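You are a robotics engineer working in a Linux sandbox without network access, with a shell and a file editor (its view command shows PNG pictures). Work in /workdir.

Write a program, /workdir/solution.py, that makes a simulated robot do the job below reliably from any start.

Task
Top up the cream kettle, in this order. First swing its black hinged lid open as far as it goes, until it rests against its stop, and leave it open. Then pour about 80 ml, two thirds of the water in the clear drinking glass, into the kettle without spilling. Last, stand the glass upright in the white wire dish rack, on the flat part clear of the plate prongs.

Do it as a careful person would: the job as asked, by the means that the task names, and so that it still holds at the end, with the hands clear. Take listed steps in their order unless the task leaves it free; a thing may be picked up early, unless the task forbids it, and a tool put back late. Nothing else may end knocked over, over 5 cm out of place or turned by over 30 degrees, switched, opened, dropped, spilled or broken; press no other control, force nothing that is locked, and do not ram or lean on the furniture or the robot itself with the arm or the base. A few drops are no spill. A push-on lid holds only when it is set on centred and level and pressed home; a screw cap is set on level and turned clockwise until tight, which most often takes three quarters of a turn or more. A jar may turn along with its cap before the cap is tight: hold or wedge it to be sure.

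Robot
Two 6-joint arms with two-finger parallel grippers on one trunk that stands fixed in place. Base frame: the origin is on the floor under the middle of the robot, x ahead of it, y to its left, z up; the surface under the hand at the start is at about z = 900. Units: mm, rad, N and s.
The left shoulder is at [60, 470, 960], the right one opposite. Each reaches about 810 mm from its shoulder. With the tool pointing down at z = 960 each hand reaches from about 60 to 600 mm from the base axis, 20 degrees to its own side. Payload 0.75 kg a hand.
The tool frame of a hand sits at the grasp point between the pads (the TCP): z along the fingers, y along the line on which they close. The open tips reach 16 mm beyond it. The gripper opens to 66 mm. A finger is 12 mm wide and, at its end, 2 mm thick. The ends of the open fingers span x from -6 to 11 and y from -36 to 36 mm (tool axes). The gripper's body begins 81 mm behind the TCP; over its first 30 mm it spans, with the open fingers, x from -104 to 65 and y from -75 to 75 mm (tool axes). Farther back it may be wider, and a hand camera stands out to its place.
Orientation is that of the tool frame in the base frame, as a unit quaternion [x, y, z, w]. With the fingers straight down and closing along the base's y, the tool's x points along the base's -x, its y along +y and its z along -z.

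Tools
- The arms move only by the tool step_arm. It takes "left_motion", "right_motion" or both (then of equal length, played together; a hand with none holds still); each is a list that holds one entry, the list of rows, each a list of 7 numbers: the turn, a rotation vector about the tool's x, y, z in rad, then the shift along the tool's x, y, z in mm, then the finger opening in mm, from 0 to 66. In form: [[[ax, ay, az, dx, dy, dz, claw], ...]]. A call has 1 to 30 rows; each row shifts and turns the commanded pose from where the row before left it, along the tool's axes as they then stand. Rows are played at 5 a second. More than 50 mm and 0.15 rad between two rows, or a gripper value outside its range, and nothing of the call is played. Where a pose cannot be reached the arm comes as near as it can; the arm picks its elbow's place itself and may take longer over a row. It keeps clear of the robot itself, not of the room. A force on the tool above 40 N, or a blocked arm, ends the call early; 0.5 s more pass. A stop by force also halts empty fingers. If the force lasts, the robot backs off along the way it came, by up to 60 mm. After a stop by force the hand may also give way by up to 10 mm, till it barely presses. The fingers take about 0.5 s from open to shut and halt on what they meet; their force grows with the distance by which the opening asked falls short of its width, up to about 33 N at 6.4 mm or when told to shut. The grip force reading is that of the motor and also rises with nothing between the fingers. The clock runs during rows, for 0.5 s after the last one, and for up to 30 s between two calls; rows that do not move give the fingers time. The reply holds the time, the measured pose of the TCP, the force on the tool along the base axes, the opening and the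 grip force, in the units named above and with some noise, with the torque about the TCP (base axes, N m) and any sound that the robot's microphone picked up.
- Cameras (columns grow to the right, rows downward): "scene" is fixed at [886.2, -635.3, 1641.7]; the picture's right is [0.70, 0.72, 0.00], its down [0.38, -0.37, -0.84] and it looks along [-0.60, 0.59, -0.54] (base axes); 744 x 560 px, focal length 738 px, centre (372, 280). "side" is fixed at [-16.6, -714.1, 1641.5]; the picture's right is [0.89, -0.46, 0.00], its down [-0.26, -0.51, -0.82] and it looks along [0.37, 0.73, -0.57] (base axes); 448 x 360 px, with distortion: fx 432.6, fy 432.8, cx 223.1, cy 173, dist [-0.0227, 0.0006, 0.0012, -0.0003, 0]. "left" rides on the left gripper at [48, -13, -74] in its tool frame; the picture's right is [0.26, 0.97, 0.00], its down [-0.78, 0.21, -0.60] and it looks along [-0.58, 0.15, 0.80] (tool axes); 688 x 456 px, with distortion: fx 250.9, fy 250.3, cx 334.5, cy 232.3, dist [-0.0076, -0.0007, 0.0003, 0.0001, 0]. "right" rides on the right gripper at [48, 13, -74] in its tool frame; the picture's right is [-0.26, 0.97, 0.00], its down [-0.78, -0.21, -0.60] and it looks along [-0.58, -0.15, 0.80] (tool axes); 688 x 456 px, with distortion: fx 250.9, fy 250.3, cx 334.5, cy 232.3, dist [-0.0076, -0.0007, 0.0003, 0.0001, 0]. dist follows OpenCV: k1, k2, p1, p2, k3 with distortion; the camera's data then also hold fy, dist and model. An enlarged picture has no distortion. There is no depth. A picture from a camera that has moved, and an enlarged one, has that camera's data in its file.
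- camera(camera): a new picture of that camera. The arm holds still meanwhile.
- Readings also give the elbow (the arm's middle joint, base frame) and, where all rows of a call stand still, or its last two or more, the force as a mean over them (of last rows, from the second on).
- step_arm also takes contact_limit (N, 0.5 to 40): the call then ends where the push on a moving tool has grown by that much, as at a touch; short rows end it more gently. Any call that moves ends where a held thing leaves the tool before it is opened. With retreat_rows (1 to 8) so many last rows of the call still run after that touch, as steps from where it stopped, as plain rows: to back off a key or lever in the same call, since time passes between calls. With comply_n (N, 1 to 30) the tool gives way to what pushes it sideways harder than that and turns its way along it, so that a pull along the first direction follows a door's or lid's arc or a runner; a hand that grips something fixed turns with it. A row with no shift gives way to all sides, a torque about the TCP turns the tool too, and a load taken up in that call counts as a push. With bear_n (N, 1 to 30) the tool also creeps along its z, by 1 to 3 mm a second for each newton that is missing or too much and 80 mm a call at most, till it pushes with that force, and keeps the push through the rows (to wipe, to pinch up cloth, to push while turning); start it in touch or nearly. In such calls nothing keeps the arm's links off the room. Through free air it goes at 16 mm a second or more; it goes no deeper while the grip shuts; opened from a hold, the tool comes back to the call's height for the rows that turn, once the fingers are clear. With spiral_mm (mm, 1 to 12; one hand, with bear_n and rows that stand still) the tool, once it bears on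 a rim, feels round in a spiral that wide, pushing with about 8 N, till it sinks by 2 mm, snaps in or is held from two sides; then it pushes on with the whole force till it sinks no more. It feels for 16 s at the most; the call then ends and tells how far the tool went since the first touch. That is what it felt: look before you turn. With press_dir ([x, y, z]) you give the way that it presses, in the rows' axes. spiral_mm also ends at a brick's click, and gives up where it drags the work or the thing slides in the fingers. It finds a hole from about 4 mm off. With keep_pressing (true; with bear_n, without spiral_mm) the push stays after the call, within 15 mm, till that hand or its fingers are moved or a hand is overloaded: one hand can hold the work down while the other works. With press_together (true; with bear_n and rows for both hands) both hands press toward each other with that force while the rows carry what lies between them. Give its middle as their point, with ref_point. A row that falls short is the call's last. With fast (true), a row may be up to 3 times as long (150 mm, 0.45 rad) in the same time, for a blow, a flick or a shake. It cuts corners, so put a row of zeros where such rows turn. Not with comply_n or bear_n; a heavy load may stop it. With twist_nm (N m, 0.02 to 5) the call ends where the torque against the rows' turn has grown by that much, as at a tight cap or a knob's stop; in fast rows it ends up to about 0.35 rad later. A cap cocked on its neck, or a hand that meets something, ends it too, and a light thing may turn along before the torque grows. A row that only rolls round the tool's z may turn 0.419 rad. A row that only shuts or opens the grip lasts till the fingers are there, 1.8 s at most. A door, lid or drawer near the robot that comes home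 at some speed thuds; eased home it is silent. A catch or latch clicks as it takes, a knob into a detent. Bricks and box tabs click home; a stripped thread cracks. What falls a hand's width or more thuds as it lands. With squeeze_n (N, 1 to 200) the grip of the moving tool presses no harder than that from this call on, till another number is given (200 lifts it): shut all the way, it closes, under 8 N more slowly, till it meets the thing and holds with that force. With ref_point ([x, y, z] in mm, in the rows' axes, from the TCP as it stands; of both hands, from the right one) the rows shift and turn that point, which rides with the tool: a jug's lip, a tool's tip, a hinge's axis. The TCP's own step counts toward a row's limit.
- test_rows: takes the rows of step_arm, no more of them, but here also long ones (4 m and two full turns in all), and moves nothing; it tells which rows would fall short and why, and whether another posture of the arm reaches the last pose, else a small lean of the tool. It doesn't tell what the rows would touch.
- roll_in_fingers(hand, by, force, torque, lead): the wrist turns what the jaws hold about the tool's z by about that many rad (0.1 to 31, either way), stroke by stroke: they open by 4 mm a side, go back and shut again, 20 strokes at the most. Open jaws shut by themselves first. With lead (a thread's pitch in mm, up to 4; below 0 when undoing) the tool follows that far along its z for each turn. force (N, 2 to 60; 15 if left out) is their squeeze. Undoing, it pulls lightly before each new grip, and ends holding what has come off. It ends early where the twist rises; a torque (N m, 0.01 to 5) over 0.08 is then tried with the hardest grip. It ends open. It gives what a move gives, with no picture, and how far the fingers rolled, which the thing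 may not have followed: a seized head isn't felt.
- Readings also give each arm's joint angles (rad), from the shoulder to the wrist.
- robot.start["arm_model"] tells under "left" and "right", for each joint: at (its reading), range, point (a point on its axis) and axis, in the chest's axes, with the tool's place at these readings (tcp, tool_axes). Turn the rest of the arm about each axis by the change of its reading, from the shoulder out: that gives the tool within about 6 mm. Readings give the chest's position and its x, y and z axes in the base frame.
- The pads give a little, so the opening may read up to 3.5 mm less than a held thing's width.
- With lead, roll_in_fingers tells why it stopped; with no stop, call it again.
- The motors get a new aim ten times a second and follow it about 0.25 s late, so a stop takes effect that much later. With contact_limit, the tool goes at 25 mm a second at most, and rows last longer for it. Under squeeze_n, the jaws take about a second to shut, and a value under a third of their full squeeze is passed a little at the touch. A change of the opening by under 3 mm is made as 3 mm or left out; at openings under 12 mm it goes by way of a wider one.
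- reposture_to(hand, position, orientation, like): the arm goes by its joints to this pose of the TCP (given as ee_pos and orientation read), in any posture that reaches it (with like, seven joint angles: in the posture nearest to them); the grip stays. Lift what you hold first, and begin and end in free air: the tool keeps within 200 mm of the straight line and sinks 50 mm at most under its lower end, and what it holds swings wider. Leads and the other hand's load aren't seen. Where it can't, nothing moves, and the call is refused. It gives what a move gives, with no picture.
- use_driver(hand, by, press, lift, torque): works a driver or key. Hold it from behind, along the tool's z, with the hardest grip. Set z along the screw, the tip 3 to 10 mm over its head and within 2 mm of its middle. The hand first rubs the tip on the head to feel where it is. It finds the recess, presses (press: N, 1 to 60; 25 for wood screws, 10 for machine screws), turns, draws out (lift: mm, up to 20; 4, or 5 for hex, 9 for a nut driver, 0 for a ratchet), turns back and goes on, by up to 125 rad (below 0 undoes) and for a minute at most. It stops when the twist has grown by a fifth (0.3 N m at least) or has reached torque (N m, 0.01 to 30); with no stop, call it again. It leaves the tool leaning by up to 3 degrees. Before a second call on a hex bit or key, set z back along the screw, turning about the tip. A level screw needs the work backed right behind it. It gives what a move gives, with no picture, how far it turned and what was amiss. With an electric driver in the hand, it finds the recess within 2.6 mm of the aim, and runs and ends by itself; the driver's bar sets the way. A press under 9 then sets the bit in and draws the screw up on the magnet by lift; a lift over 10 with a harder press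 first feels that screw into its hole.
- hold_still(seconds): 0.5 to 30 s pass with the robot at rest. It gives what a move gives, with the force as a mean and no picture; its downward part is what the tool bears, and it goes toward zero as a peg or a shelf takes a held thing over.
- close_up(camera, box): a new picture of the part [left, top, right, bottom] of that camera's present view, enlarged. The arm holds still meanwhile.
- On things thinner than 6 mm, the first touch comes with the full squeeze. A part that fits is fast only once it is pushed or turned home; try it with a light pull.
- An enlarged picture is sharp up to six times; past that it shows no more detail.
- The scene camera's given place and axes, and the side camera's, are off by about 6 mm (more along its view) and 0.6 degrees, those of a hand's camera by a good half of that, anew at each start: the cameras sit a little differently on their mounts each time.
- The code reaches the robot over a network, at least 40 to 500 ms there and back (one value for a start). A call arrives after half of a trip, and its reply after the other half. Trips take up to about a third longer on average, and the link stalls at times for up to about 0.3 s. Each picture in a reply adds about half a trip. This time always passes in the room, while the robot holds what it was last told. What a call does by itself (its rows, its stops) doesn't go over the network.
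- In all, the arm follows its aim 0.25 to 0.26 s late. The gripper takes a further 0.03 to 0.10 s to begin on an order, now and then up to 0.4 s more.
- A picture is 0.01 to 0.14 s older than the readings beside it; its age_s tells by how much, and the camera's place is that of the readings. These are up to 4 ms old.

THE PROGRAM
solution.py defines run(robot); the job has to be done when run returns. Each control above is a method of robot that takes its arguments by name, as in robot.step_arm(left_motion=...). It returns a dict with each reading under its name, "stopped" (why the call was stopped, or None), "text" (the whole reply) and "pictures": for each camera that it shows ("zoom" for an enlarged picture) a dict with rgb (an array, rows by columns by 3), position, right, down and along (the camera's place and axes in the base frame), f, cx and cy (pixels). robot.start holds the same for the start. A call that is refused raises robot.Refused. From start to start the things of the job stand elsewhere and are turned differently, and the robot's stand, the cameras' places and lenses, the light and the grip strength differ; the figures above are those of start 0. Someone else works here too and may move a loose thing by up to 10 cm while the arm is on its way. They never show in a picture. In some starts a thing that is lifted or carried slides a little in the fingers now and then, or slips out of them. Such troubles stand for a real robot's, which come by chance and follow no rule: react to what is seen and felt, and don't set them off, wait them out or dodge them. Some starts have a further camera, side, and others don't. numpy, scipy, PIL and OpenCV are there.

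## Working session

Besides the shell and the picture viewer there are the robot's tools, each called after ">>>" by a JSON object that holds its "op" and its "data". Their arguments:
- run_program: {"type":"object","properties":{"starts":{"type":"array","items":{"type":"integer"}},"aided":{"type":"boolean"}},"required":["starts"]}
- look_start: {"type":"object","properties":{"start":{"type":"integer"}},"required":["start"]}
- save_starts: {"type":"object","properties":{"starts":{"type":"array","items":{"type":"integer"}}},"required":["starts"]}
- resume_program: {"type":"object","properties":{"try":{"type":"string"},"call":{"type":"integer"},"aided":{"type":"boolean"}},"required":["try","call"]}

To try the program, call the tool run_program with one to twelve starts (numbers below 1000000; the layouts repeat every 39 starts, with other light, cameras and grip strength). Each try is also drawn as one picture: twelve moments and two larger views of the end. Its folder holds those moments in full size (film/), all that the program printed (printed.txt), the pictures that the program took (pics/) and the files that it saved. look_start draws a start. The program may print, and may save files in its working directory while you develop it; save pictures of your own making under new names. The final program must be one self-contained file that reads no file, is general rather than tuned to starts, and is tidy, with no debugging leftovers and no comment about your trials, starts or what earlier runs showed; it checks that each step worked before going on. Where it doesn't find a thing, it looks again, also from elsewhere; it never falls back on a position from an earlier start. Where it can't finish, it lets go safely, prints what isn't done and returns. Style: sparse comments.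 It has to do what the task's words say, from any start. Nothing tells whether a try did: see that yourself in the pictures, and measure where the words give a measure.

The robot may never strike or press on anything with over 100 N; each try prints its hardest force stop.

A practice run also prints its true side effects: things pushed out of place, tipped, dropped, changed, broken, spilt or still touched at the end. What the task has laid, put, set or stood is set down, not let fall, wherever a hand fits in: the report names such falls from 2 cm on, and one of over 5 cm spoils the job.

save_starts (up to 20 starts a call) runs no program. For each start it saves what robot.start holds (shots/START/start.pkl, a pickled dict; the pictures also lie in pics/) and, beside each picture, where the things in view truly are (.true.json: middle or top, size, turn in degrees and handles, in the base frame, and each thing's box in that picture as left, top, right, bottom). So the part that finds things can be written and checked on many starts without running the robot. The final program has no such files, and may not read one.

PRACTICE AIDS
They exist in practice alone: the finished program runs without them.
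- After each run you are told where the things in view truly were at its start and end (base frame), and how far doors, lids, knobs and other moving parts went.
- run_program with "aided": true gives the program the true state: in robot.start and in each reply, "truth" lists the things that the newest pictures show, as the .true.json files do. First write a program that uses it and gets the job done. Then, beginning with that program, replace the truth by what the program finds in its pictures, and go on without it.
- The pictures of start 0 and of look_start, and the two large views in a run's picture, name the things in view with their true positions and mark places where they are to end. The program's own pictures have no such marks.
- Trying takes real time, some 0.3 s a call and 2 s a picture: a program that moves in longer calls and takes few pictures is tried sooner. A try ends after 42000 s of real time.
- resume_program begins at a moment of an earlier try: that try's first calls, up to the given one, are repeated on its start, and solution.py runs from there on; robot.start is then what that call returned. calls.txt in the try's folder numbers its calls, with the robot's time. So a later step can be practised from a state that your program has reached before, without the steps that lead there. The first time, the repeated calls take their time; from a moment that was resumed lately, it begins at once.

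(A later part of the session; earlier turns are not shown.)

```bash
cd /workdir && cat src/4_find.py src/5_plan.py
```

```text
# ---------------------------------------------------------------- finding things

ENOUGH = {"body": 0.4, "kettle": 0.36, "lid": 0.45, "glass": 0.33, "held": 0.25, "rack": 0.35, "fingers": 0.45}


def water_tint(view, p):
    """How much the picture at these points of the camera's frame is a clear, faintly bluish patch of a glass's size."""
    colours, around = view.colours(3 * view.f / np.median(p[:, 2])), compass(rad(np.arange(0, 360, 30)))
    inside, beyond = (sample(colours, view.pixels(p[:, None] + r * around)) for r in (12, 46))
    change = inside.mean(1, keepdims=True) - beyond
    red, green, blue = np.moveaxis(change, -1, 0)
    clear = (abs(change).max(-1) < 0.4) & (abs(green - blue) < 0.12)
    return (np.tanh((np.minimum(green, blue) - red) / 0.05) * clear).mean(1)


def likely_spots(world, view, name, turn, count):
    """The places on the counter where the picture looks most like the thing."""
    camera = world.eye(view)
    eye, by_hand = camera[:3, 3], view.camera in SHOULDER
    step = {"body": 7, "rack": 5, "glass": 3}[name]
    xs, ys = np.arange(200, 900 if name == "rack" else 640, step), np.arange(-600, 700, step)
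    spots = vec(*grid(xs, ys).T, COUNTER)
    p = place(inv(camera), spots + 100 * EZ)
    seen = view.shows(p, -60 if name == "rack" else 8) & (norm(p) < (800 if by_hand else 1800))
    for other, distance in (("rack", rack_distance), ("kettle", kettle_distance)):
        if other in world.known:
            seen &= distance(place(inv(world.pose(other)), spots)) > 5
    if not seen.any():
        return []
    typical = np.array([350 if by_hand else 900, 0, eye[2] - COUNTER])
    if name == "rack":
        m = RACK_MARKS[::3]
    else:
        m = kettle_body_marks(typical)[::2] if name == "body" else glass_marks(typical)[:100:3]
        turn = bearing(eye - spots[seen])
    score = np.full(len(spots), -1.0)
    blur = round(max(1, 0.45 * step * view.f / np.median(p[seen, 2])), 1)
    score[seen] = view.support(inv(camera) @ shift(spots[seen]) @ spin(2, turn), m, blur)
    if name == "glass":
        score[seen] += 0.45 * water_tint(view, place(inv(camera), spots[seen] + 55 * EZ))
    return [spots[i] for i in peaks(score.reshape(len(xs), len(ys)), count, 21 if name == "glass" else 3) if seen[i]]


def located(world, views, name, turn=0.0):
    """A copy of the world with the thing where the pictures together show it best, or None."""
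    slot = "kettle" if name == "body" else name
    trials = []
    for view in views:
        found = []
        for spot in likely_spots(world, view, name, turn, 8 if name == "rack" else 4):
            trial = world.copy()
            trial.reset(slot, [*spot[:2], turn][:len(SPREADS[slot])], [40, 40, 0.05][:len(SPREADS[slot])])
            trial, shares = trial.fitted(view, [name], 0)
            found.append((shares.get(name, 0), view, trial))
        trials += sorted(found, key=lambda t: -t[0])[:2]
    best, best_score = None, 0.12
    for share, source, trial in trials:
        score = share - ENOUGH[name]
        for view in views if score > 0 else []:
            if view is not source:
                both, shares = trial.fitted(view, [name])
                extra = shares.get(name, ENOUGH[name]) - ENOUGH[name]
                score, trial = score + extra, both if extra > 0 else trial
        if score > best_score:
            best, best_score = trial, score
    return best


def best_angle(world, views, slot, angles, names):
    """The value of the kettle's or the lid's angle that suits the pictures best."""
    trial, scores = world.copy(), np.zeros(len(angles))
    for (k, angle), view, name in itertools.product(enumerate(angles), views, names):
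        trial[slot][-1] = angle
        m, T = trial.visible_marks(view, name), trial.relative(view, [name], trial.x)
        if len(m):
            blur = np.clip(np.round(4 * view.f / norm(T[0, :3, 3] + 150 * T[0, :3, 2])) / 2, 1.5, 5)
            scores[k] += view.support(T, m, blur)[0] * (len(m) if slot == "kettle" else min(len(m), 20))
    return angles[scores.argmax()]


def held_in(world, views, score):
    """A score for the pictures of the held glass, and the world that has taken in those that suit it."""
    for view in views:
        fitted, shares = world.fitted(view, ["held"])
        share = shares.get("held", 0)
        world, score = fitted if share > ENOUGH["held"] else world, score + share
    return score, world


def water_level(world, view):
    """Height of the water in the standing glass, and how clearly its bluish surface shows there."""
    T = world.relative(view, ["glass"], world.x)[0]
    blue = view.colours(0.4 * view.f / T[2, 3]) @ np.float32([-1, 0.5, 0.5])
    levels, around = np.arange(GLASS_FLOOR + 3, GLASS_H - 8, 0.25)[:, None], rad(np.arange(0, 360, 4))
    inside, beyond = (sample(blue, view.pixels(place(T, vec(r * np.cos(around), r * np.sin(around), levels))))
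                      for r in (bore(levels) - 1.8, bore(levels) + 1.8))
    score = np.tanh((inside - beyond) / 0.06).mean(1)
    return levels[score.argmax(), 0], score.max()


def bare_spots(world, views):
    """Places round the glass where some picture shows nothing but the counter."""
    centre = world.pose("glass")[:3, 3]
    spots = centre + vec(*grid(np.arange(-175, 176, 35), np.arange(-280, 141, 35)).T, 0)
    disc = vec(*grid(np.arange(-51, 52, 3), np.arange(-51, 52, 3)).T, 0)
    disc, bare = disc[norm(disc) < 52], np.zeros(len(spots), bool)
    for view in views:
        camera = inv(world.eye(view))
        smooth = cv2.GaussianBlur(view.log, (0, 0), 1.5)
        near = place(camera, centre + 1.6 * disc)
        if view.shows(near).mean() > 0.5:
            shade = np.median(sample(smooth, view.pixels(near))[view.shows(near)])
            p = place(camera, spots[:, None] + disc)
            slope = sample(np.hypot(*np.gradient(smooth)), view.pixels(p))
            bare |= (view.shows(p) & (slope < 0.025) & (abs(sample(smooth, view.pixels(p)) - shade) < 0.4)).all(1)
    return [centre, *spots[bare]]


# ---------------------------------------------------------------- planning

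OPEN, KNOB_GAP = 66.0, 50.0
STRETCHED = rad(66)
CUPBOARD = 450.0, 1500.0  # wall cupboards may hang beyond this x and z
EVERYTHING = ("counter", "kettle", "lid", "glass", "rack")


def all_but(*names):
    return [name for name in EVERYTHING if name not in names]


def clearance(world, side, q, opening, things=EVERYTHING, load=None, swing=None, first=0):
    """Least distance between the arm and the things; with `swing`, the fingertips hold the lid at those angles."""
    centres, radii = world.balls(side, q, opening, load)
    first = first if swing is None else 6
    centres, radii = centres[..., first:, :], radii[first:]
    gap = outside(CUPBOARD[0] - centres[..., 0], CUPBOARD[1] - centres[..., 2])
    if "counter" in things:
        gap = np.minimum(gap, centres[..., 2] - COUNTER)
    for name, distance in (("kettle", kettle_distance), ("glass", glass_distance), ("rack", rack_distance)):
        if name in things and name in world.known:
            gap = np.minimum(gap, distance(place(inv(world.pose(name)), centres)))
    if "lid" in things and "kettle" in world.known:
        p = place(inv(world.pose("kettle")), centres)
        gap = np.minimum(gap, lid_distance(p, world["lid"][0]) if swing is None else lid_distance(p, swing[:, None], False) + 12)
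    return (gap - radii).min(-1)


def ease(q):
    """How far paths of joint angles stay from the joints' ends and from sudden wrist turns, in rad."""
    return np.minimum(joint_room(q).min(-1), 1.2 - abs(np.diff(q, axis=-2)).max((-1, -2), initial=0))


def strain(q):
    """Cost of a nearly straight elbow, at which the joints' friction reads as a force that stops the arm."""
    return 3 * (np.clip(STRETCHED - q[..., 2], 0, None) / rad(10)) ** 2


def ranked(q, cost, room, wanted, count=6):
    """Costs and indices of the paths that the arm can follow without touching anything, best first."""
    cost = np.where(ease(q) > 0, cost + 40 * np.clip(0.25 - ease(q), 0, None) + strain(q).max(-1), np.inf)
    order, found = np.argsort(cost)[:np.isfinite(cost).sum()], []
    for k in range(0, len(order), 50):
        batch = order[k:k + 50]
        if len(found) >= count and cost[batch[0]] > found[count - 1][0]:
            break
        gap = room(batch)
        total = cost[batch] + 40 * np.clip(1 - gap / wanted, 0, None) ** 2
        found = sorted(found + list(zip(total[gap > 0], batch[gap > 0])))
    return found[:count]


def between(a, b, n):
    """Poses on the straight way from a to b."""
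    t = np.linspace(0, 1, n)[:, None]
    T = a @ twist(t * untwist(inv(a) @ b) * [1, 1, 1, 0, 0, 0])
    T[:, :3, 3] = a[:3, 3] + t * (b[:3, 3] - a[:3, 3])
    return T


def chain(corners, n, join=np.linspace):
    return np.concatenate([join(a, b, n) for a, b in zip(corners, corners[1:])])


def arms_apart(world, side, q, opening, other_q, other_opening):
    a, a_radii = world.balls(side, q, opening)
    b, b_radii = world.balls(OTHER[side], other_q, other_opening)
    squares = (a * a).sum(-1)[..., None] + (b * b).sum(-1)[..., None, :] - 2 * a @ np.swapaxes(b, -1, -2)
    return (np.sqrt(abs(squares)) - a_radii[:, None] - b_radii).min((-1, -2))


def polar(side, T):
    """A pose as seen from the shoulder: its turn, then its distance, bearing and height."""
    yaw = bearing(T[:3, 3] - SHOULDER[side])
    return untwist(spin(2, -yaw) @ shift(-SHOULDER[side]) @ T) + yaw * np.eye(6)[4]


def from_polar(side, s):
    return shift(SHOULDER[side]) @ spin(2, s[..., 4]) @ twist(s * [1, 1, 1, 1, 0, 1])


def plan_route(world, side, start, goal, opening, load, other):
    """Joint path between two postures: by the joints with an empty hand, round the shoulder with the glass upright."""
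    if load is None:
        a, b, jolt = start, goal, np.array([0.1, 0.12, 0.15, 0.1, 0.1, 0.1])
        leans = grid([0, 0.15, 0.3, 0.5, 0.8], [0, 0.15, 0.3, 0.5, 0.8])
        c, d = (end - lean[:, None] * np.eye(6)[1] for end, lean in zip((a, b), leans.T))
    else:
        a, b = (polar(side, world.tool(side, q) @ load) for q in (start, goal))
        jolt = np.array([0, 0, 0.15, 30, 0.06, 25])
        rise, *pulls = grid([0, 40, 90, 150, 210], [-60, 0, 70, 140], [-60, 0, 70, 140]).T
        c, d = (vec(*end[:3], end[3] - pull, end[4], max(a[5], b[5]) + rise) for end, pull in zip((a, b), pulls))
    corners = np.array(np.broadcast_arrays(a, c, (c + d) / 2, d, b))

    def free(q):
        return np.minimum(clearance(world, side, q, opening, load=load), arms_apart(world, side, q, opening, other.q, other.opening))

    def room(q):
        """The ends may lie close to something; in between the path has to keep its distance."""
        tips = forward(side, q)[..., :3, 3]
        allowed = np.minimum(*[free(end) - 3 + 0.2 * norm(tips - tips[:, [k]]) for end, k in ((start, 0), (goal, -1))])
        return (free(q) + np.clip(30 - allowed, 0, None)).min(-1) - 15

    random = np.random.default_rng(0)
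    for _ in range(12):
        q = chain(corners, 10).swapaxes(0, 1)
        if load is not None:
            q = world.joints(side, from_polar(side, q) @ inv(load))
        easy = ease(q) - min(joint_room(start) - 0.05, 0)
        gap = 100 * easy - 100
        gap[easy > 0] = room(q[easy > 0])
        order = np.argsort(abs(np.diff(q, axis=1)).sum(1) @ [2, 2, 2, 0.5, 0.5, 0.5] + strain(q).max(-1)
                           + 40 * np.clip(0.25 - easy, 0, None) + 60 * np.clip(1 - gap / 20, 0, None) ** 2)
        if gap[order[0]] > 8 and strain(q[order[0]]).max() < strain(np.array([start, goal])).max() + 3:
            break
        corners = np.tile(corners[:, order[:4]], (1, 15, 1))
        corners[1:-1, 4:] += jolt * random.normal(size=(3, 56, 6))
    return q[order[0]] if gap[order[0]] > 0 else None


def plan_lookout(world, side, start, point, distance, pitch, roll):
    """A posture near `start` from which the hand's camera sees a point, past the kettle."""
    options = grid(rad(np.arange(-90, 91, 15)), rad([-12, 0, 12, 24]), rad([-20, 0, 20]), [0.8, 1, 1.25, 1.5])
    tools = aim(point, bearing(point - SHOULDER[side]) + options[:, 0], pitch + options[:, 1], roll + options[:, 2])
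    tools = tools @ shift(-distance * options[:, 3:] * EZ)
    q = world.joints(side, tools)[:, None]
    cost = abs(options[:, :3]) @ [1, 6, 3] + 8 * abs(options[:, 3] - 1) + 0.3 * abs(q[:, 0] - start).sum(1)
    if "kettle" in world.known and norm((point - world.pose("kettle")[:3, 3])[:2]) > 60:
        p = place(inv(world.pose("kettle")), np.linspace(point, place(tools, np.array([[48, 0, -74.0]]))[:, 0], 20))
        cost += np.clip(45 - np.minimum(kettle_distance(p), lid_distance(p, world["lid"][0])).min(0), 0, None)
    best = ranked(q, cost, lambda i: np.minimum(clearance(world, side, q[i, 0], OPEN) - 25, tools[i, 2, 3] - COUNTER - 170), 30)
    return q[best[0][1], 0] if best else None


def knob_path(world, grip, share, angles):
    """Tool poses on the knob; the tool turns by a `share` of the lid's angle and the knob pivots by the rest."""
    knob = place(lid_pose(angles), KNOB[None])[..., 0, :]
    return world.pose("kettle") @ shift(knob) @ spin(1, share * np.asarray(angles)) @ grip


def plan_lid(world, side):
    """Costs, grips on the knob and shares of the turn with which this arm can swing the lid open."""
    options = grid(rad(np.arange(0, 360, 10)), rad(np.arange(15, 76, 10)), [0.3, 0.65, 1])
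    grips = aim([0, 0, 0], options[:, 0], options[:, 1]) @ shift(-6 * EZ)
    angles = np.linspace(world["lid"][0], LID_OPEN + rad(4), 8)
    swing = knob_path(world, grips[:, None], options[:, 2:], angles)
    q = world.joints(side, np.concatenate([swing[:, :1] @ shift(-90 * EZ), swing, swing[:, -1:] @ shift(-50 * EZ)], 1))
    cost = 4 * (1 - options[:, 2]) + 3 * abs(options[:, 1] - rad(40)) + 0.5 * abs(np.diff(q, axis=1)).sum((1, 2))
    angles = np.r_[angles[0], angles, angles[-1]]
    best = ranked(q, cost, lambda i: clearance(world, side, q[i], KNOB_GAP, swing=angles).min(-1), 22, 60)
    return [(cost, grips[i], options[i, 2]) for cost, i in best]


def plan_press(world, side):
    """Costs and tool poses, in the kettle's frame, that lay the shut fingers on the rim beside the spout."""
    options = grid([1, -1], rad(np.arange(-120, 11, 10)), rad(np.arange(15, 46, 7.5)))
    rests = aim(SPOUT_RIM * vec(1, options[:, 0], 1), options[:, 0] * options[:, 1], options[:, 2]) @ shift([-11, 0, -3])
    q = world.joints(side, shift(np.array([[70], [35], [0]]) * EZ) @ (world.pose("kettle") @ rests)[:, None])
    tips = place(rests, np.array([[0, 0, 16.0], [8, 0, 16]]))
    cost = (8 * abs(options[:, 2] - rad(22)) + 3 * abs(options[:, 1] + rad(70)) + abs(q[:, 0, 3])
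            + np.clip(tips[..., 0].max(1) + 8 - LID_CUT, 0, None))
    best = ranked(q, cost, lambda i: clearance(world, side, q[i], 0, first=12).min(-1), 10, 30)
    return [(cost, rests[i]) for cost, i in best]


def plan_opening(world):
    """The arm for the knob, its grip and share of the turn, and the other hand's rest on the rim."""
    best = np.inf, None
    for side in SHOULDER:
        swings, rests = plan_lid(world, side), plan_press(world, OTHER[side])
        for (cost, grip, share), (extra, rest) in sorted(itertools.product(swings, rests), key=lambda p: p[0][0] + p[1][0])[:400]:
            if cost + extra > best[0]:
                break
            path = knob_path(world, grip, share, np.linspace(0, LID_OPEN, 4))
            q = world.joints(side, np.concatenate([path[:1] @ shift(-60 * EZ), path]))
            pressing = world.joints(OTHER[side], shift(np.array([[[0]], [[40]]]) * EZ) @ world.pose("kettle") @ rest)
            gap = arms_apart(world, side, q, KNOB_GAP, pressing, 0).min()
            cost += extra + 40 * np.clip(1 - gap / 12, 0, None) ** 2
            if gap > 0 and cost < best[0]:
                best = cost, (side, grip, share, rest)
    return best


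def glass_grip(pitch, height):
    """Tool pose on the glass, in the frame of the glass."""
    return aim(np.asarray(height)[..., None] * EZ, 0, pitch) @ shift(3 * EZ)


CARRY_GRIPS = [(0, glass_grip(rad(pitch), height)) for pitch, height in ((25, 58), (38, 75), (50, 90))]


def plan_stand(world, side, spot, grip):
    """Costs and poses of the upright glass at a spot, turned so that this hand can take it there or leave it."""
    stands = shift(spot) @ spin(2, bearing(spot - SHOULDER[side]) + rad(np.arange(-75, 76, 5)))
    tools = (stands @ grip)[:, None]
    lift = shift(np.linspace(0, 120, 7)[:, None] * EZ) @ tools
    q = world.joints(side, np.concatenate([tools @ shift(np.linspace(-100, -20, 5)[:, None] * EZ), lift], 1))

    def room(i):
        return np.minimum(clearance(world, side, q[i, :6], OPEN, all_but("glass")).min(-1),
                          clearance(world, side, q[i, 5:], OPEN, all_but("glass", "counter"), inv(grip)).min(-1))

    cost = 2 * abs(np.diff(q, axis=1)).sum((1, 2)) + 2 * abs(q[:, 5, 3])
    return [(cost, stands[i]) for cost, i in ranked(q, cost, room, 25)]


def pour_path(world, pour, tilts, onset):
    """Poses of the glass as it tilts over the kettle's rim; water runs from the tilt `onset` on.

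    `pour` holds the hand's heading, the direction of the pour and some extra height.
    """
    heading, direction, extra = (np.asarray(v)[..., None] for v in np.moveaxis(pour, -1, 0))
    running = np.clip(tilts, onset - rad(3), rad(72))
    drop = (17 + 38 * np.cos(running)) / np.sin(running)
    back = np.maximum(22, 60 - (drop * np.sin(tilts) - 17) / np.maximum(np.cos(tilts), 0.1)) + 20 * np.clip(1 - tilts / running, 0, 1)
    lip = world.pose("kettle")[:3, 3] + (KETTLE_TOP + drop + extra)[..., None] * EZ - back[..., None] * compass(direction)
    return shift(lip) @ spin(2, direction) @ spin(1, tilts) @ shift([-RIM_R, 0, -GLASS_H]) @ spin(2, heading - direction)


def plan_pour(world, side, load, onset, tilts):
    """Costs and parameters of the pours that this arm can make."""
    options = grid(rad(np.arange(-70, 71, 10)), rad(np.r_[-135:-40:15, 45:140:15]), [0, 8, 18, 30, 45])
    heading = bearing(world.pose("kettle")[:3, 3] - SHOULDER[side]) + options[:, 0]
    pours = vec(heading, heading + options[:, 1], options[:, 2])
    q = world.joints(side, pour_path(world, pours, np.linspace(0, max(tilts), 9), onset) @ inv(load))
    cost = 0.3 * options[:, 2] + 4 * abs(np.cos(options[:, 1])) + 0.5 * abs(np.diff(q, axis=1)).sum((1, 2)) + abs(q[:, 0, 3])
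    best = ranked(q, cost, lambda i: clearance(world, side, q[i], 58, all_but("glass"), load).min(-1) - 4, 14)
    return [(cost, pours[i]) for cost, i in best[:8]]


def rack_path(world, berth, heights):
    """Poses of the glass above a place in the rack, leaning back while it is high.

    `berth` holds x and y in the rack's frame, the hand's heading and the lean.
    """
    x, y, heading, lean = (np.asarray(v)[..., None] for v in np.moveaxis(berth, -1, 0))
    foot = shift(vec(x, y, RACK_FLOOR + heights) - 0.3 * np.clip(heights - 70, 0, None)[..., None] * compass(heading))
    return world.pose("rack") @ foot @ spin(2, heading) @ spin(1, -lean * np.clip((heights - 40) / 90, 0, 1))


def plan_berth(world, load):
    """Costs and places between two wires of the rack's flat part where the left hand can leave the glass."""
    bays = [(a + b) / 2 for a, b in zip(RACK_WIRES, RACK_WIRES[1:]) if b - a < 35]
    facing = bearing(world.pose("rack")[:3, 3] - SHOULDER["left"]) - world["rack"][2]
    berths = grid([-80, -70, -60], bays, facing + rad(np.arange(-50, 61, 10)), rad([0, 15]))
    tools = rack_path(world, berths, np.linspace(130, 0, 6)) @ inv(load)
    q = world.joints("left", np.concatenate([tools, tools[:, -1:] @ shift(np.array([[-25], [-50]]) * EZ)], 1))
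    cost = (0.1 * abs(berths[:, 0] + 75) + 0.01 * abs(berths[:, 1]) + 8 * berths[:, 3]
            + 0.5 * abs(np.diff(q, axis=1)).sum((1, 2)) + abs(q[:, 0, 3]))

    def room(i):
        return np.minimum(clearance(world, "left", q[i], OPEN, all_but("glass")).min(-1),
                          clearance(world, "left", q[i, :4], OPEN, all_but("glass"), load).min(-1) + 6) - 3

    return [(cost, berths[i]) for cost, i in ranked(q, cost, room, 18)[:8]]


def cheapest(options):
    return min(options, key=lambda option: option[0], default=(np.inf, None))


def grip_options(world, side, purpose):
    """Costs of the grips with which this arm can pour (`purpose` holds the tilts) or fill the rack."""
    if purpose == "rack":
        shapes = ((60, 80), (50, 80), (55, 85), (45, 85), (45, 90), (50, 90), (55, 90), (42, 95), (48, 95))
        grips = [glass_grip(rad(pitch), height) for pitch, height in shapes]
        costs = [cheapest(plan_berth(world, inv(grip)))[0] + 0.6 * (grip[2, 3] - 77) for grip in grips]
    else:
        grips = [glass_grip(rad(pitch), height) for pitch, height in ((15, 63), (20, 59), (25, 58), (32, 58))]
        costs = [cheapest(plan_pour(world, side, inv(grip), *purpose))[0] for grip in grips]
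    return [(cost, grip) for cost, grip in zip(costs, grips) if cost < np.inf]


def plan_take(world, side, spot, grips):
    """Cost, and the grip and the glass's pose, for the best way to take the glass at a spot."""
    return cheapest((cost + extra, (grip, stand)) for cost, grip in grips for extra, stand in plan_stand(world, side, spot, grip)[:1])


def plan_spot(world, spots, users):
    """Cost and place for the glass that suits all `users`, each an arm with its grips; the first spot is preferred."""
    best = np.inf, None
    for spot in sorted(spots, key=lambda spot: norm(spot - spots[0])):
        cost = 0.01 * norm(spot - spots[0]) + 4 * (spot is not spots[0])
        for side, grips in users:
            if cost < best[0]:
                cost += plan_take(world, side, spot, grips)[0]
        best = cheapest([best, (cost, spot)])
    return best
```

```bash
cd /workdir && cat src/6_rig.py
```

```text
# ---------------------------------------------------------------- driving the robot

FREE, CARRY, SLOW = 30.0, 20.0, 7.0  # paces in mm a row
GIVE = rad([0.4, 0.33, 0.23, 1.25, 0.75, 1.0])  # of the joints, per N m
SAG = 0.4  # the share of the arm's weight that its motors don't make up for
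SLACK, SLACK_UNDER_LOAD = rad([0.13, 0.52, 0.35, 0.12, 0.13, 0.12]), rad([0, 0.06, 0, 0, 0, 0])


class Arm:
    """Readings and command of one arm. Its joints sag and stick, so the command has to lead them."""

    def __init__(self, side, reply):
        self.side, self.claw = side, OPEN
        self.read(reply)
        self.command, self.in_step = self.pose, False
        self.mount = inv(self.pose) @ camera_pose(reply["pictures"][side])
        self.home = self.q
        self.trim, self.slack, self.payload = np.zeros(6), SLACK, 0.0

    def read(self, reply):
        self.angles, self.opening, self.force = (reply[self.side + key] for key in ("_joint angles", "_gripper_width", "_wrist_force"))
        self.pose = shift(reply[self.side + "_ee_pos"])
        self.pose[:3, :3] = Rotation.from_quat(reply[self.side + "_orientation"]).as_matrix()
        self.q = inverse(self.side, self.pose)

    def lead(self, q, push=0.0, force=(0, 0, 0)):
        """The command that brings the joints to q when they move in the directions `push`, and bears with a force."""
        elbow, wrist, tool = links(self.side, q + np.vstack([np.zeros(6), 1e-3 * np.eye(6)]))
        hand, tip = place(tool, np.array([[-10, 0, -120.0]]))[:, 0], tool[:, :3, 3]
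        energy = 9.8 * (elbow + 0.9 * wrist + 1.1 * hand + self.payload * tip)[:, 2]
        weight, effort = energy[1:] - energy[0], (tip[1:] - tip[0]) @ force
        friction = push * (self.slack + SLACK_UNDER_LOAD * abs(weight))
        return forward(self.side, q + self.trim + GIVE * (effort + SAG * weight) + friction)

    def learn(self, error, push):
        self.trim = np.clip(self.trim + 0.5 * error, -0.03, 0.03)
        self.slack = np.clip(self.slack + 0.3 * error * push, 0.3 * SLACK, 2.5 * SLACK)


class Rig:
    """The robot together with what is known of its surroundings."""

    def __init__(self, robot):
        self.robot, self.world = robot, World()
        self.arms = {side: Arm(side, robot.start) for side in SHOULDER}

    def read(self, reply):
        for arm in self.arms.values():
            arm.read(reply)
        return reply

    def tool(self, side):
        return self.world.tool(side, self.arms[side].q)

    def load(self, side):
        return self.world.load() if self.world.hand == side else None

    def play(self, side, commands):
        arm, rows = self.arms[side], []
        if not arm.in_step:
            self.resync(side)
        for command in commands:
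            step = untwist(inv(arm.command) @ command)
            way = between(arm.command, command, 2 + int(max(norm(step[:3]) / 0.14, norm(step[3:]) / 45)))
            rows += [[*map(float, row), arm.claw] for row in untwist(inv(way[:-1]) @ way[1:])]
            arm.command = command
        for k in range(0, len(rows), 30):
            reply = self.read(self.robot.step_arm(**{side + "_motion": [rows[k:k + 30]]}))
            if reply["stopped"]:
                for each in self.arms.values():
                    each.command, each.in_step = each.pose, False
                raise Stopped(f"the {side} arm was stopped ({reply['stopped']})")

    def follow(self, side, path):
        """Play joint angles, one set a row; returns the directions in which the joints last moved."""
        arm, commands = self.arms[side], []
        last, push = arm.q, np.zeros(6)
        for q in path:
            last, push = q, np.clip(push + (q - last) / rad(0.15), -1, 1)
            commands.append(arm.lead(q, push))
        self.play(side, commands)
        if self.miss(side, last) > 35:
            arm.command, arm.in_step = arm.pose, False
            raise Trouble(f"the {side} arm did not get where it was sent")
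        return push

    def go(self, side, path, pace, learn=True):
        """Follow joint angles; a stop with the elbow nearly straight may be mere friction, so the move is taken up again."""
        arm, path = self.arms[side], np.atleast_2d(path)
        for tries_left in (3, 2, 1, 0):
            try:
                return self.sweep(side, np.vstack([arm.q, path]), pace, learn)
            except Stopped:
                if not tries_left or arm.q[2] > STRETCHED - rad(8):
                    raise
                path, pace = path[min(norm(path - arm.q).argmin() + 1, len(path) - 1):], min(pace / 2, SLOW)

    def sweep(self, side, path, pace, learn):
        """Play a joint path, starting and ending softly."""
        arm = self.arms[side]
        poses = forward(side, path)
        steps = untwist(inv(poses[:-1]) @ poses[1:])
        length = np.r_[0, np.cumsum(np.maximum(norm(steps[:, 3:]), 260 * norm(steps[:, :3])) + 1e-6)]
        parts = int(np.ceil(1.5 * length[-1] / pace / 26))
        t = np.linspace(0, 1, 2 + int(1.5 * length[-1] / pace / parts))[1:]
        for k in range(parts):
            along = (k + np.r_[t * t * (3 - 2 * t), 1, 1]) / parts * length[-1]
            push = self.follow(side, vec(*[np.interp(along, length, c) for c in path.T]))
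        error = path[-1] - arm.q
        if abs(error).max() > rad(2):
            arm.in_step = arm.in_step and not learn
        elif learn:
            arm.learn(error, push)

    def miss(self, side, q):
        error = untwist(inv(self.arms[side].pose) @ forward(side, q))
        return max(norm(error[3:]), 150 * norm(error[:3]))

    def glide(self, side, poses, pace, learn=True):
        """Move the tool straight from one true pose to the next."""
        self.go(side, self.world.joints(side, chain([self.tool(side), *poses], 5, between)[1:]), pace, learn)

    def settle(self, side, pose, within=1.2):
        q = self.world.joints(side, pose)
        for _ in range(5):
            if self.miss(side, q) > within:
                self.go(side, q, SLOW)

    def resync(self, side):
        """Rows build on the robot's own last command; this makes it known again."""
        arm = self.arms[side]
        arm.trim, arm.in_step = np.zeros(6), True
        command = arm.lead(arm.q)
        with suppress(self.robot.Refused):
            self.read(self.robot.reposture_to(hand=side, position=command[:3, 3].tolist(), like=arm.angles,
                                              orientation=Rotation.from_matrix(command[:3, :3]).as_quat().tolist()))
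            arm.command = command

    def travel(self, side, goal):
        """Go to a posture through free air."""
        arm = self.arms[side]
        route = plan_route(self.world, side, arm.q, goal, arm.opening, self.load(side), self.arms[OTHER[side]])
        if route is None:
            raise Trouble(f"no free way for the {side} arm")
        self.go(side, route, FREE if self.world.hand != side else CARRY)
        if not arm.in_step:
            self.go(side, goal, SLOW)

    def bear(self, side, q, forces):
        """Push from the posture q, with one force a row."""
        self.play(side, [self.arms[side].lead(q, force=force) for force in forces])

    def relax(self, side):
        self.bear(side, self.arms[side].q, np.zeros((2, 3)))

    def grip(self, side, claw):
        arm = self.arms[side]
        arm.claw = claw
        self.play(side, [arm.command if arm.in_step else arm.lead(arm.q)] * 5)
        return arm.opening

    def view(self, camera, picture):
        joints = {side: arm.q for side, arm in self.arms.items()}
        if camera in self.arms:
            joints[camera] = inverse(camera, camera_pose(picture) @ inv(self.arms[camera].mount))
        return View(camera, picture, joints, {side: arm.opening for side, arm in self.arms.items()})

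    def shoot(self, camera, point=None, radius=None):
        """A new view, enlarged round a point if one is given."""
        if point is None:
            return self.view(camera, self.robot.camera(camera=camera)["pictures"][camera])
        whole = dict(self.robot.start["pictures"][camera])
        size = np.array(whole["rgb"].shape[1::-1])
        if camera in self.arms:
            eye = self.tool(camera) @ self.arms[camera].mount @ twist(self.world[camera + " lens"])
        else:
            eye = camera_pose(whole) @ twist(self.world[camera])
        p = place(inv(eye), np.array([point]))[0]
        half = size * np.clip(whole["f"] * radius / max(p[2], 1) / size[1], 1 / 12, 1 / 2)
        middle = np.clip([whole["cx"], whole["cy"]] + whole["f"] * p[:2] / max(p[2], 1), half, size - half)
        box = [int(round(v)) for v in (*(middle - half), *(middle + half))]
        return self.view(camera, self.robot.close_up(camera=camera, box=box)["pictures"]["zoom"])
```

```bash
cd /workdir && cat src/7_job.py
```

```text
# ---------------------------------------------------------------- the job

THINGS = ("rack", "kettle", "lid", "glass", "fingers")
WANTED_ML, WANTED_SHARE, LEEWAY_ML = 80.0, 2 / 3, 12.0
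SLIDE = np.r_[rad([0.7, 6, 0.01]), 3, 0.5, 14]  # how the glass may slide in the fingers
SEARCH_POSTURES = [("left", [-0.71, -0.43, 1.29, 0.12, 1.9, -0.1]), ("right", [0.77, -0.35, 1.26, 0.09, 1.75, -0.15]),
                   ("left", [-0.9, -0.1, 0.95, 0.1, 1.9, 0.3]), ("left", [-0.3, -0.35, 1.2, 0, 1.9, -0.3]),
                   ("right", [1.1, -0.1, 0.95, 0, 1.85, 0])]


class Job(Rig):
    def __init__(self, robot):
        super().__init__(robot)
        self.fixed = [camera for camera in ("scene", "side") if camera in robot.start["pictures"]]
        self.spots = []  # where the glass may be set down
        self.doubts = set()  # what has to be searched for before the job goes on
        self.full = None  # the water in the glass before any was poured

    # ------------------------------------------------------------ looking

    def observe(self, view, names=THINGS):
        """Take in a picture; returns the things that it shows where they were thought to be."""
        world = self.world
        present = world.known | {"body"} | ({"fingers"} if view.camera in self.arms and view.camera != world.hand else set())
        names = [name for name in names if name in present]
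        if view.camera in self.arms:
            world.loosen(view.camera, 0.06 * SPREADS[view.camera])
        while names:
            fitted, shares = world.fitted(view, names)
            names = [name for name in shares if shares[name] > ENOUGH[name]]
            if len(names) == len(shares):
                self.world = fitted
                break
        return names

    def middle(self, name):
        if name == "held":
            return place(self.tool(self.world.hand) @ self.world.load(), 56 * EZ[None])[0]
        return self.world.pose(name)[:3, 3] + {"kettle": 140, "glass": 56, "rack": 60}[name] * EZ

    def close_up(self, camera, name):
        return self.shoot(camera, self.middle(name), {"kettle": 190, "rack": 260}.get(name, 80))

    def look_from(self, side, name, roll=0.0):
        """Bring a hand's camera over a thing; returns the picture, or None if it can't get there."""
        distance, pitch = (150, 58) if name == "glass" else (240, 42)
        point = self.middle(name)
        q = plan_lookout(self.world, side, self.arms[side].q, point, distance, rad(pitch), roll)
        if q is None:
            return None
        self.travel(side, q)
        return self.shoot(side)

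    def still_there(self, name, side):
        """Whether the hand's camera or a fixed one shows the thing at its known place."""
        if name in self.observe(self.shoot(side)):
            return True
        return any(name in self.observe(self.close_up(camera, name)) for camera in self.fixed)

    def check_kettle(self, side):
        if not self.still_there("kettle", side):
            self.doubts.add("kettle")
            raise Trouble("the kettle is not where it was")

    def search_views(self, missing):
        """Lists of pictures of the counter from ever more places, enlarged where the glass may be."""
        views = [self.shoot("scene")]
        for side, posture in SEARCH_POSTURES:
            if side != self.world.hand:
                self.park(OTHER[side])
                self.travel(side, np.array(posture))
                views = views[:1] + views[1:][-1:] + [self.shoot(side)]
                self.observe(views[-1])
                yield views
                for view in views[-1], views[0]:
                    for spot in likely_spots(self.world, view, "glass", 0, 2) if missing == ["glass"] else []:
                        yield [self.shoot(camera, spot + 56 * EZ, 110) for camera in (side, "scene")]

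    def find(self, *names):
        """Search the counter for things."""
        missing = list(names)
        self.world.known -= {*names, *(["lid"] if "kettle" in names else [])}
        if "glass" in names:
            self.world.floor = COUNTER
        for views in self.search_views(missing):
            for name in list(missing):
                for turn in rad([0, 180, 90, 270]) if name == "rack" else [0]:
                    world = located(self.world, views, "body" if name == "kettle" else name, turn)
                    if world is not None:
                        self.world = world
                        missing.remove(name)
                        break
            if not missing:
                break
        else:
            raise Trouble("could not find the " + " and the ".join(missing))
        if "kettle" in names:
            self.study_kettle(views[-1:])
        self.doubts -= set(names)

    def study_kettle(self, views):
        """Look at the kettle from both sides to tell where its handle is and how its lid stands."""
        for side in self.arms:
            if side != self.world.hand:
                self.park(OTHER[side])
                for roll in (0.5, -0.5):
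                    view = self.look_from(side, "kettle", roll)
                    if view is not None:
                        self.observe(view, ["rack", "body", "glass", "fingers"])
                        views.append(view)
        views.append(self.close_up("scene", "kettle"))
        self.world["kettle"][2] = best_angle(self.world, views, "kettle", rad(np.arange(0, 360, 5)), ["ends"])
        self.world.loosen("kettle", [0.5, 0.5, 0.06])
        for view in views[::-1]:
            self.observe(view, ["kettle"])
        self.read_lid(views)

    def read_lid(self, views):
        self.world.reset("lid", best_angle(self.world, views, "lid", rad(np.arange(0, 91, 3)), ["lid"]), [0.03])
        for view in views:
            self.observe(view, ["lid"])
        angle = self.world["lid"][0]
        self.world.reset("lid", np.clip(angle, 0, LID_OPEN if angle > rad(15) else rad(1.5)))  # a low lid drops shut

    def inspect_glass(self, side):
        """Look at the glass from above, searching for it if it is gone; returns the views that show it."""
        for _ in range(3):
            if "glass" not in self.world.known:
                self.find("glass")
            self.world.loosen("glass", [2, 2])
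            for eye in (side, OTHER[side]):
                self.park(OTHER[eye])
                whole = self.look_from(eye, "glass")
                if whole is not None:
                    self.observe(whole)
                    views = [self.close_up(camera, "glass") for camera in (eye, "scene")]
                    views = [view for view in views if self.observe(view, ["glass"])]
                    if views:
                        self.spots = bare_spots(self.world, [whole, self.shoot("scene")])
                        self.park(OTHER[side])
                        return views
                    break
            self.world.known.discard("glass")
        raise Trouble("could not get a clear view of the glass")

    def water(self):
        """How much water the standing glass holds."""
        readings = []
        for _ in range(3):
            readings += [water_level(self.world, view) for view in self.inspect_glass("left")]
            level, clarity = max(readings, key=lambda reading: reading[1])
            if clarity > 0.3:
                return volume_below(np.mean([z for z, c in readings if c > 0.6 * clarity and abs(z - level) < 4]) * EZ, 0)
        raise Trouble("could not see the water in the glass")

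    # ------------------------------------------------------------ handling

    def park(self, side):
        arm = self.arms[side]
        if side != self.world.hand and self.miss(side, arm.home) > 20:
            self.travel(side, arm.home)

    def back_off(self, side, distance):
        self.glide(side, [self.tool(side) @ shift(-distance * EZ)], 2 * SLOW)

    def reach(self, side, pose, within=1.2):
        self.glide(side, [pose], SLOW)
        self.settle(side, pose, within)

    def press_on(self, side, direction, limit):
        """Move in short steps until something stops the tool; returns whether it did."""
        start = self.tool(side)
        gone = 0.0
        for sent in np.arange(4, limit + 1, 4.0):
            self.glide(side, [shift(sent * direction) @ start], SLOW, False)
            before, gone = gone, (self.tool(side) - start)[:3, 3] @ direction
            if gone - before < 1.8 and sent - gone > 4.5:
                return True
        return False

    # ------------------------------------------------------------ the lid

    def open_lid(self):
        if not self.lid_is_open():
            self.doubts.add("lid")
            self.swing_lid()
            self.review_lid()
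            if not self.lid_is_open():
                raise Trouble("the lid did not stay open")

    def lid_is_open(self):
        return self.world["lid"][0] > LID_OPEN - rad(7)

    def review_lid(self):
        for side in ("right", "left"):
            self.park(side)
            self.grip(side, OPEN)
        self.world.known.discard("lid")
        self.world.loosen("kettle", [3, 3, 0.04])
        views = [self.close_up("scene", "kettle"), self.look_from("left", "kettle")]
        views = [view for view in views if view is not None]
        if sum("kettle" in self.observe(view) for view in views):
            self.read_lid(views)
        else:
            self.find("kettle")
        self.doubts -= {"kettle", "lid"}

    def swing_lid(self):
        """One hand holds the kettle down by its rim while the other takes the knob over."""
        plan = plan_opening(self.world)[1]
        if plan is None:
            raise Trouble("the knob is out of reach")
        side, grip, share, rest = plan
        helper, arm = OTHER[side], self.arms[side]

        def over_rim(height):
            return shift(height * EZ) @ self.world.pose("kettle") @ rest

        def at_knob(angle, back=0):
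            return knob_path(self.world, grip, share, angle) @ shift(-back * EZ)

        self.park(side)
        arm.claw, self.arms[helper].claw = KNOB_GAP, 0.0
        self.travel(helper, self.world.joints(helper, over_rim(60)))
        self.check_kettle(helper)
        try:
            self.reach(helper, over_rim(12))
            shut = self.world["lid"][0]
            self.travel(side, self.world.joints(side, at_knob(shut, 90)))
            self.check_kettle(side)
            if not self.press_on(helper, -EZ, 36):
                raise Trouble("the rim was not felt")
            self.bear(helper, self.arms[helper].q, -np.outer([10, 14, 18, 22, 22], EZ))
            self.world.loosen("kettle", [1.5, 1.5, 0.015])
            self.reach(side, at_knob(shut, 35))
            self.check_kettle(side)
            try:
                self.reach(side, at_knob(shut), 2)
                self.relax(side)
                if not 18 < self.grip(side, 0.0) < 27:
                    raise Trouble("the fingers missed the knob")
                self.pull_knob(side, at_knob, shut)
            finally:
                self.relax(side)
                self.grip(side, 38.0)
                self.back_off(side, 60)
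        finally:
            self.relax(helper)
            self.glide(helper, [shift(30 * EZ) @ self.tool(helper)], SLOW)
            self.park(side)

    def pull_knob(self, side, at_knob, shut):
        arm = self.arms[side]

        def swung():
            x, _, z = place(inv(self.world.pose("kettle")) @ self.tool(side), 6 * EZ[None])[0] - HINGE
            return np.arctan2(z, -x)

        def check():
            if arm.opening < 14:
                raise Trouble("the knob slipped out of the fingers")

        start, q = swung(), arm.q
        upward = self.world.pose("kettle")[:3, :3] @ unit([0.2, 0, 1])
        for pull in np.arange(7, 33, 2.5):
            self.bear(side, q, [pull * upward] * 2)
            check()
            if swung() - start > rad(4):
                break
        else:
            raise Trouble("the lid's catch does not give")
        self.relax(side)
        angle = shut + swung() - start
        for sent in rad([25, 45, 60, 70, 76, 79, 82, 85, 88, 91, 94]):
            if sent > angle:
                self.glide(side, at_knob(np.linspace(angle, sent, 4)[1:]), SLOW, False)
                check()
                before, angle = angle, shut + swung() - start
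                self.world.reset("lid", min(angle, LID_OPEN))
                if angle > rad(77) and angle - before < rad(1.3):
                    break
        self.world.reset("lid", LID_OPEN)

    # ------------------------------------------------------------ the glass

    def take(self, side, grips):
        """Pick the glass up with the best of these grips."""
        arm, doubted = self.arms[side], None
        for _ in range(6):
            self.inspect_glass(side)
            self.check_kettle(side)
            spot = self.world.pose("glass")[:3, 3]
            plan = plan_take(self.world, side, spot, grips)[1]
            if plan is None:
                raise Trouble(f"the {side} hand can't reach the glass")
            grip, stand = plan

            def at_glass(back):
                return shift(self.world.pose("glass")[:3, 3] - spot) @ stand @ grip @ shift(-back * EZ)

            # Where the low view is no good, a second look from above that finds the glass unmoved has to do.
            trusted = doubted is not None and norm(spot - doubted) < 4
            arm.claw = OPEN
            self.travel(side, self.world.joints(side, at_glass(100)))
            for back in (50, 0):
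                if not self.still_there("glass", side) and not trusted:
                    doubted = spot
                    break
                self.reach(side, at_glass(back), 1.2 if back else 2)
            else:
                if self.lift(side, at_glass(0), grip):
                    self.check_kettle(side)
                    return
            self.glide(side, [at_glass(100)], 2 * SLOW)
        raise Trouble("could not pick up the glass")

    def lift(self, side, pose, grip):
        """Close the fingers on the glass and raise it; if it does not come along as gripped, let it stand."""
        world = self.world
        if self.miss(side, world.joints(side, pose)) > 4:
            return False
        self.relax(side)
        if 50 < self.grip(side, 0.0) < 62:
            world.hand, world.grip, self.arms[side].payload = side, inv(grip), 0.25
            world.reset("held")
            world.known.discard("glass")
            self.glide(side, [shift(35 * EZ) @ pose], SLOW)
            if self.check_hold(side) < 10:
                return True
            self.press_on(side, -EZ, 65)
        self.drop_hold(side)
        return False

    def drop_hold(self, side):
        """Open the fingers; the glass is taken to stand below where it was held."""
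        world, arm = self.world, self.arms[side]
        if world.hand == side:
            world.reset("glass", self.middle("held")[:2], [3, 3])
            world.known.discard("held")
            world.hand, world.grip, arm.payload = None, None, 0.0
            world.floor = COUNTER + RACK_FLOOR * (abs(self.place_in_rack()) < RACK_RAILS[0][:2]).all()
        self.relax(side)
        self.grip(side, OPEN)

    def place_in_rack(self):
        return (inv(self.world.pose("rack")) @ self.world.pose("glass"))[:2, 3]

    def check_hold(self, side):
        """See how the glass now lies in the fingers; returns how far it has slid since it was gripped."""
        if self.arms[side].opening < 45:
            raise Trouble("the glass slipped out of the fingers")
        self.world.loosen("held", SPREADS["held"])
        views = [self.close_up(camera, "held") for camera in self.fixed] + [self.shoot(side)]
        slid = self.world.copy()
        slid.loosen("held", SLIDE)
        trials = [held_in(self.world, views, 0.15)] + [held_in(slid, views[k:] + views[:k], 0) for k in range(len(views))]
        self.world = max(trials, key=lambda trial: trial[0])[1]
        return norm(self.world["held"][3:])

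    def stand_glass(self, side, path, retreat):
        """Lower the glass along poses of it, the last of which is just above the floor, and let go of it."""
        def tools():
            return path() @ inv(self.world.load())

        self.travel(side, self.world.joints(side, tools()[0]))
        self.check_hold(side)
        self.observe(self.shoot(side))
        try:
            self.glide(side, tools(), 1.5 * SLOW)
            self.check_hold(side)
            self.settle(side, tools()[-1])
            if not self.press_on(side, -EZ, 55):
                raise Trouble("the glass found nothing to stand on")
        except Trouble:
            above = tools()[tools()[:, 2, 3] > self.tool(side)[2, 3]]
            if len(above) and self.arms[side].opening > 45:
                self.glide(side, above[::-1], SLOW)
            raise
        self.drop_hold(side)
        self.back_off(side, retreat)

    def set_down(self, side, next_user=()):
        """Stand the glass on the counter, where the next hand can take it."""
        grips = [(0, inv(self.world.load()))]
        spot = plan_spot(self.world, self.spots, [(side, grips), *next_user])[1]
        if spot is None:
            spot = plan_spot(self.world, self.spots, [(side, grips)])[1]
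        if spot is None:
            raise Trouble("no place to stand the glass")
        stand = plan_take(self.world, side, spot, grips)[1][1]
        self.stand_glass(side, lambda: shift(np.array([[45], [10]]) * EZ) @ stand, 95)

    def fetch(self, purpose, sides):
        """Pick the glass up with the hand that suits the purpose best, passing it on if that hand can't reach it."""
        if "glass" not in self.world.known:
            self.inspect_glass("left")
        world, spot = self.world, self.world.pose("glass")[:3, 3]
        grips = {side: grip_options(world, side, purpose) for side in sides}
        cost, side, relay = cheapest([(plan_take(world, side, spot, grips[side])[0] + 3 * (side == "right"), side, None) for side in sides])
        for user in sides:
            if grips[user] and cheapest(grips[user])[0] + 20 < cost:
                for mover in SHOULDER:
                    extra, plan = plan_take(world, mover, spot, CARRY_GRIPS)
                    if plan is not None:
                        users = [(mover, [(0, plan[0])]), (user, grips[user])]
                        total = 10 + 0.5 * extra + plan_spot(world, self.spots, users)[0]
                        cost, side, relay = cheapest([(cost, side, relay), (total, user, users[0])])
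        if cost == np.inf:
            raise Trouble("no arm can bring the glass there")
        if relay is not None:
            self.take(*relay)
            self.set_down(relay[0], [(side, grips[side])])
        self.take(side, grips[side])
        return side

    def top_up(self):
        self.open_lid()
        left = self.water()
        self.full = self.full or left
        keep = self.full - (WANTED_ML + WANTED_SHARE * self.full) / 2
        if left > keep + LEEWAY_ML:
            motion = pouring_tilts(left, keep)
            side = self.fetch(motion, list(SHOULDER))
            self.pour(side, *motion)
            self.set_down(side, [("left", grip_options(self.world, "left", "rack"))])
            left = self.water()
        print(f"Poured {self.full - left:.0f} of {self.full:.0f} ml.")
        if left > keep + LEEWAY_ML:
            raise Trouble("too little water ran out")

    def pour(self, side, onset, tilts):
        pour = cheapest(plan_pour(self.world, side, self.world.load(), onset, tilts))[1]
        if pour is None:
            raise Trouble("no way to tilt the glass over the kettle")

        def tools(tilts):
            return pour_path(self.world, pour, tilts, onset) @ inv(self.world.load())

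        def check():
            if self.check_hold(side) > 14:
                raise Trouble("the glass has slid in the fingers")
            self.check_kettle(side)

        lean = np.linspace(0, tilts[0], 8)
        self.travel(side, self.world.joints(side, tools(lean)[0]))
        check()
        try:
            self.glide(side, tools(lean), CARRY)
            check()
            self.settle(side, tools(tilts)[0], 2.5)
            self.follow(side, self.world.joints(side, tools(tilts[1:])))
        finally:
            if self.arms[side].opening > 45:
                now = np.arccos(min((self.tool(side) @ self.world.load())[2, 2], 1))
                self.glide(side, tools(np.linspace(now, 0, 8)[1:]), CARRY)

    def rack_glass(self):
        if self.world.floor == COUNTER:
            self.fetch("rack", ["left"])
            berth = cheapest(plan_berth(self.world, self.world.load()))[1]
            if berth is None:
                raise Trouble("no way into the rack")
            self.stand_glass("left", lambda: rack_path(self.world, berth, np.array([130, 100, 70, 40, 10.0])), 55)
        self.world.loosen("glass", [3, 3])
        if not self.still_there("glass", "left"):
            self.inspect_glass("left")
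        self.park("left")
        if self.world.floor == COUNTER or self.place_in_rack()[0] > -GLASS_R.max():
            raise Trouble("the glass does not stand on the flat part of the rack")

    # ------------------------------------------------------------ the whole job

    def survey(self):
        for side in self.arms:
            self.observe(self.view(side, self.robot.start["pictures"][side]), ["fingers"])
        self.find("rack", "kettle", "glass")

    def regroup(self):
        """After a mishap: see where things are, stand the glass down if it is still held, and clear the hands."""
        side = self.world.hand
        if side is not None and self.grip(side, 0.0) < 45:
            self.glide(side, [shift(40 * EZ) @ self.tool(side)], SLOW)
            self.drop_hold(side)
            self.park(side)
        if "kettle" in self.doubts:
            self.find("kettle")
        if self.world.hand is not None:
            self.set_down(side)
        if "lid" in self.doubts:
            self.review_lid()
        for side in self.arms:
            self.park(side)

    def persist(self, step, tries=6):
        """Repeat a step until it has worked; returns whether it did."""
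        for attempt in range(tries):
            try:
                if attempt:
                    self.regroup()
                step()
                return True
            except (Trouble, self.robot.Refused) as trouble:
                print("Setback:", trouble)
        return False


def run(robot):
    job = Job(robot)
    steps = [("find the kettle, the glass and the rack", job.survey), ("open the kettle's lid", job.open_lid),
             ("pour the water", job.top_up), ("stand the glass in the rack", job.rack_glass)]
    while steps and job.persist(steps[0][1]):
        steps.pop(0)
    if steps:
        job.doubts.clear()
        job.persist(job.regroup, 2)
        print("Not done:", "; ".join(name for name, _ in steps))
```

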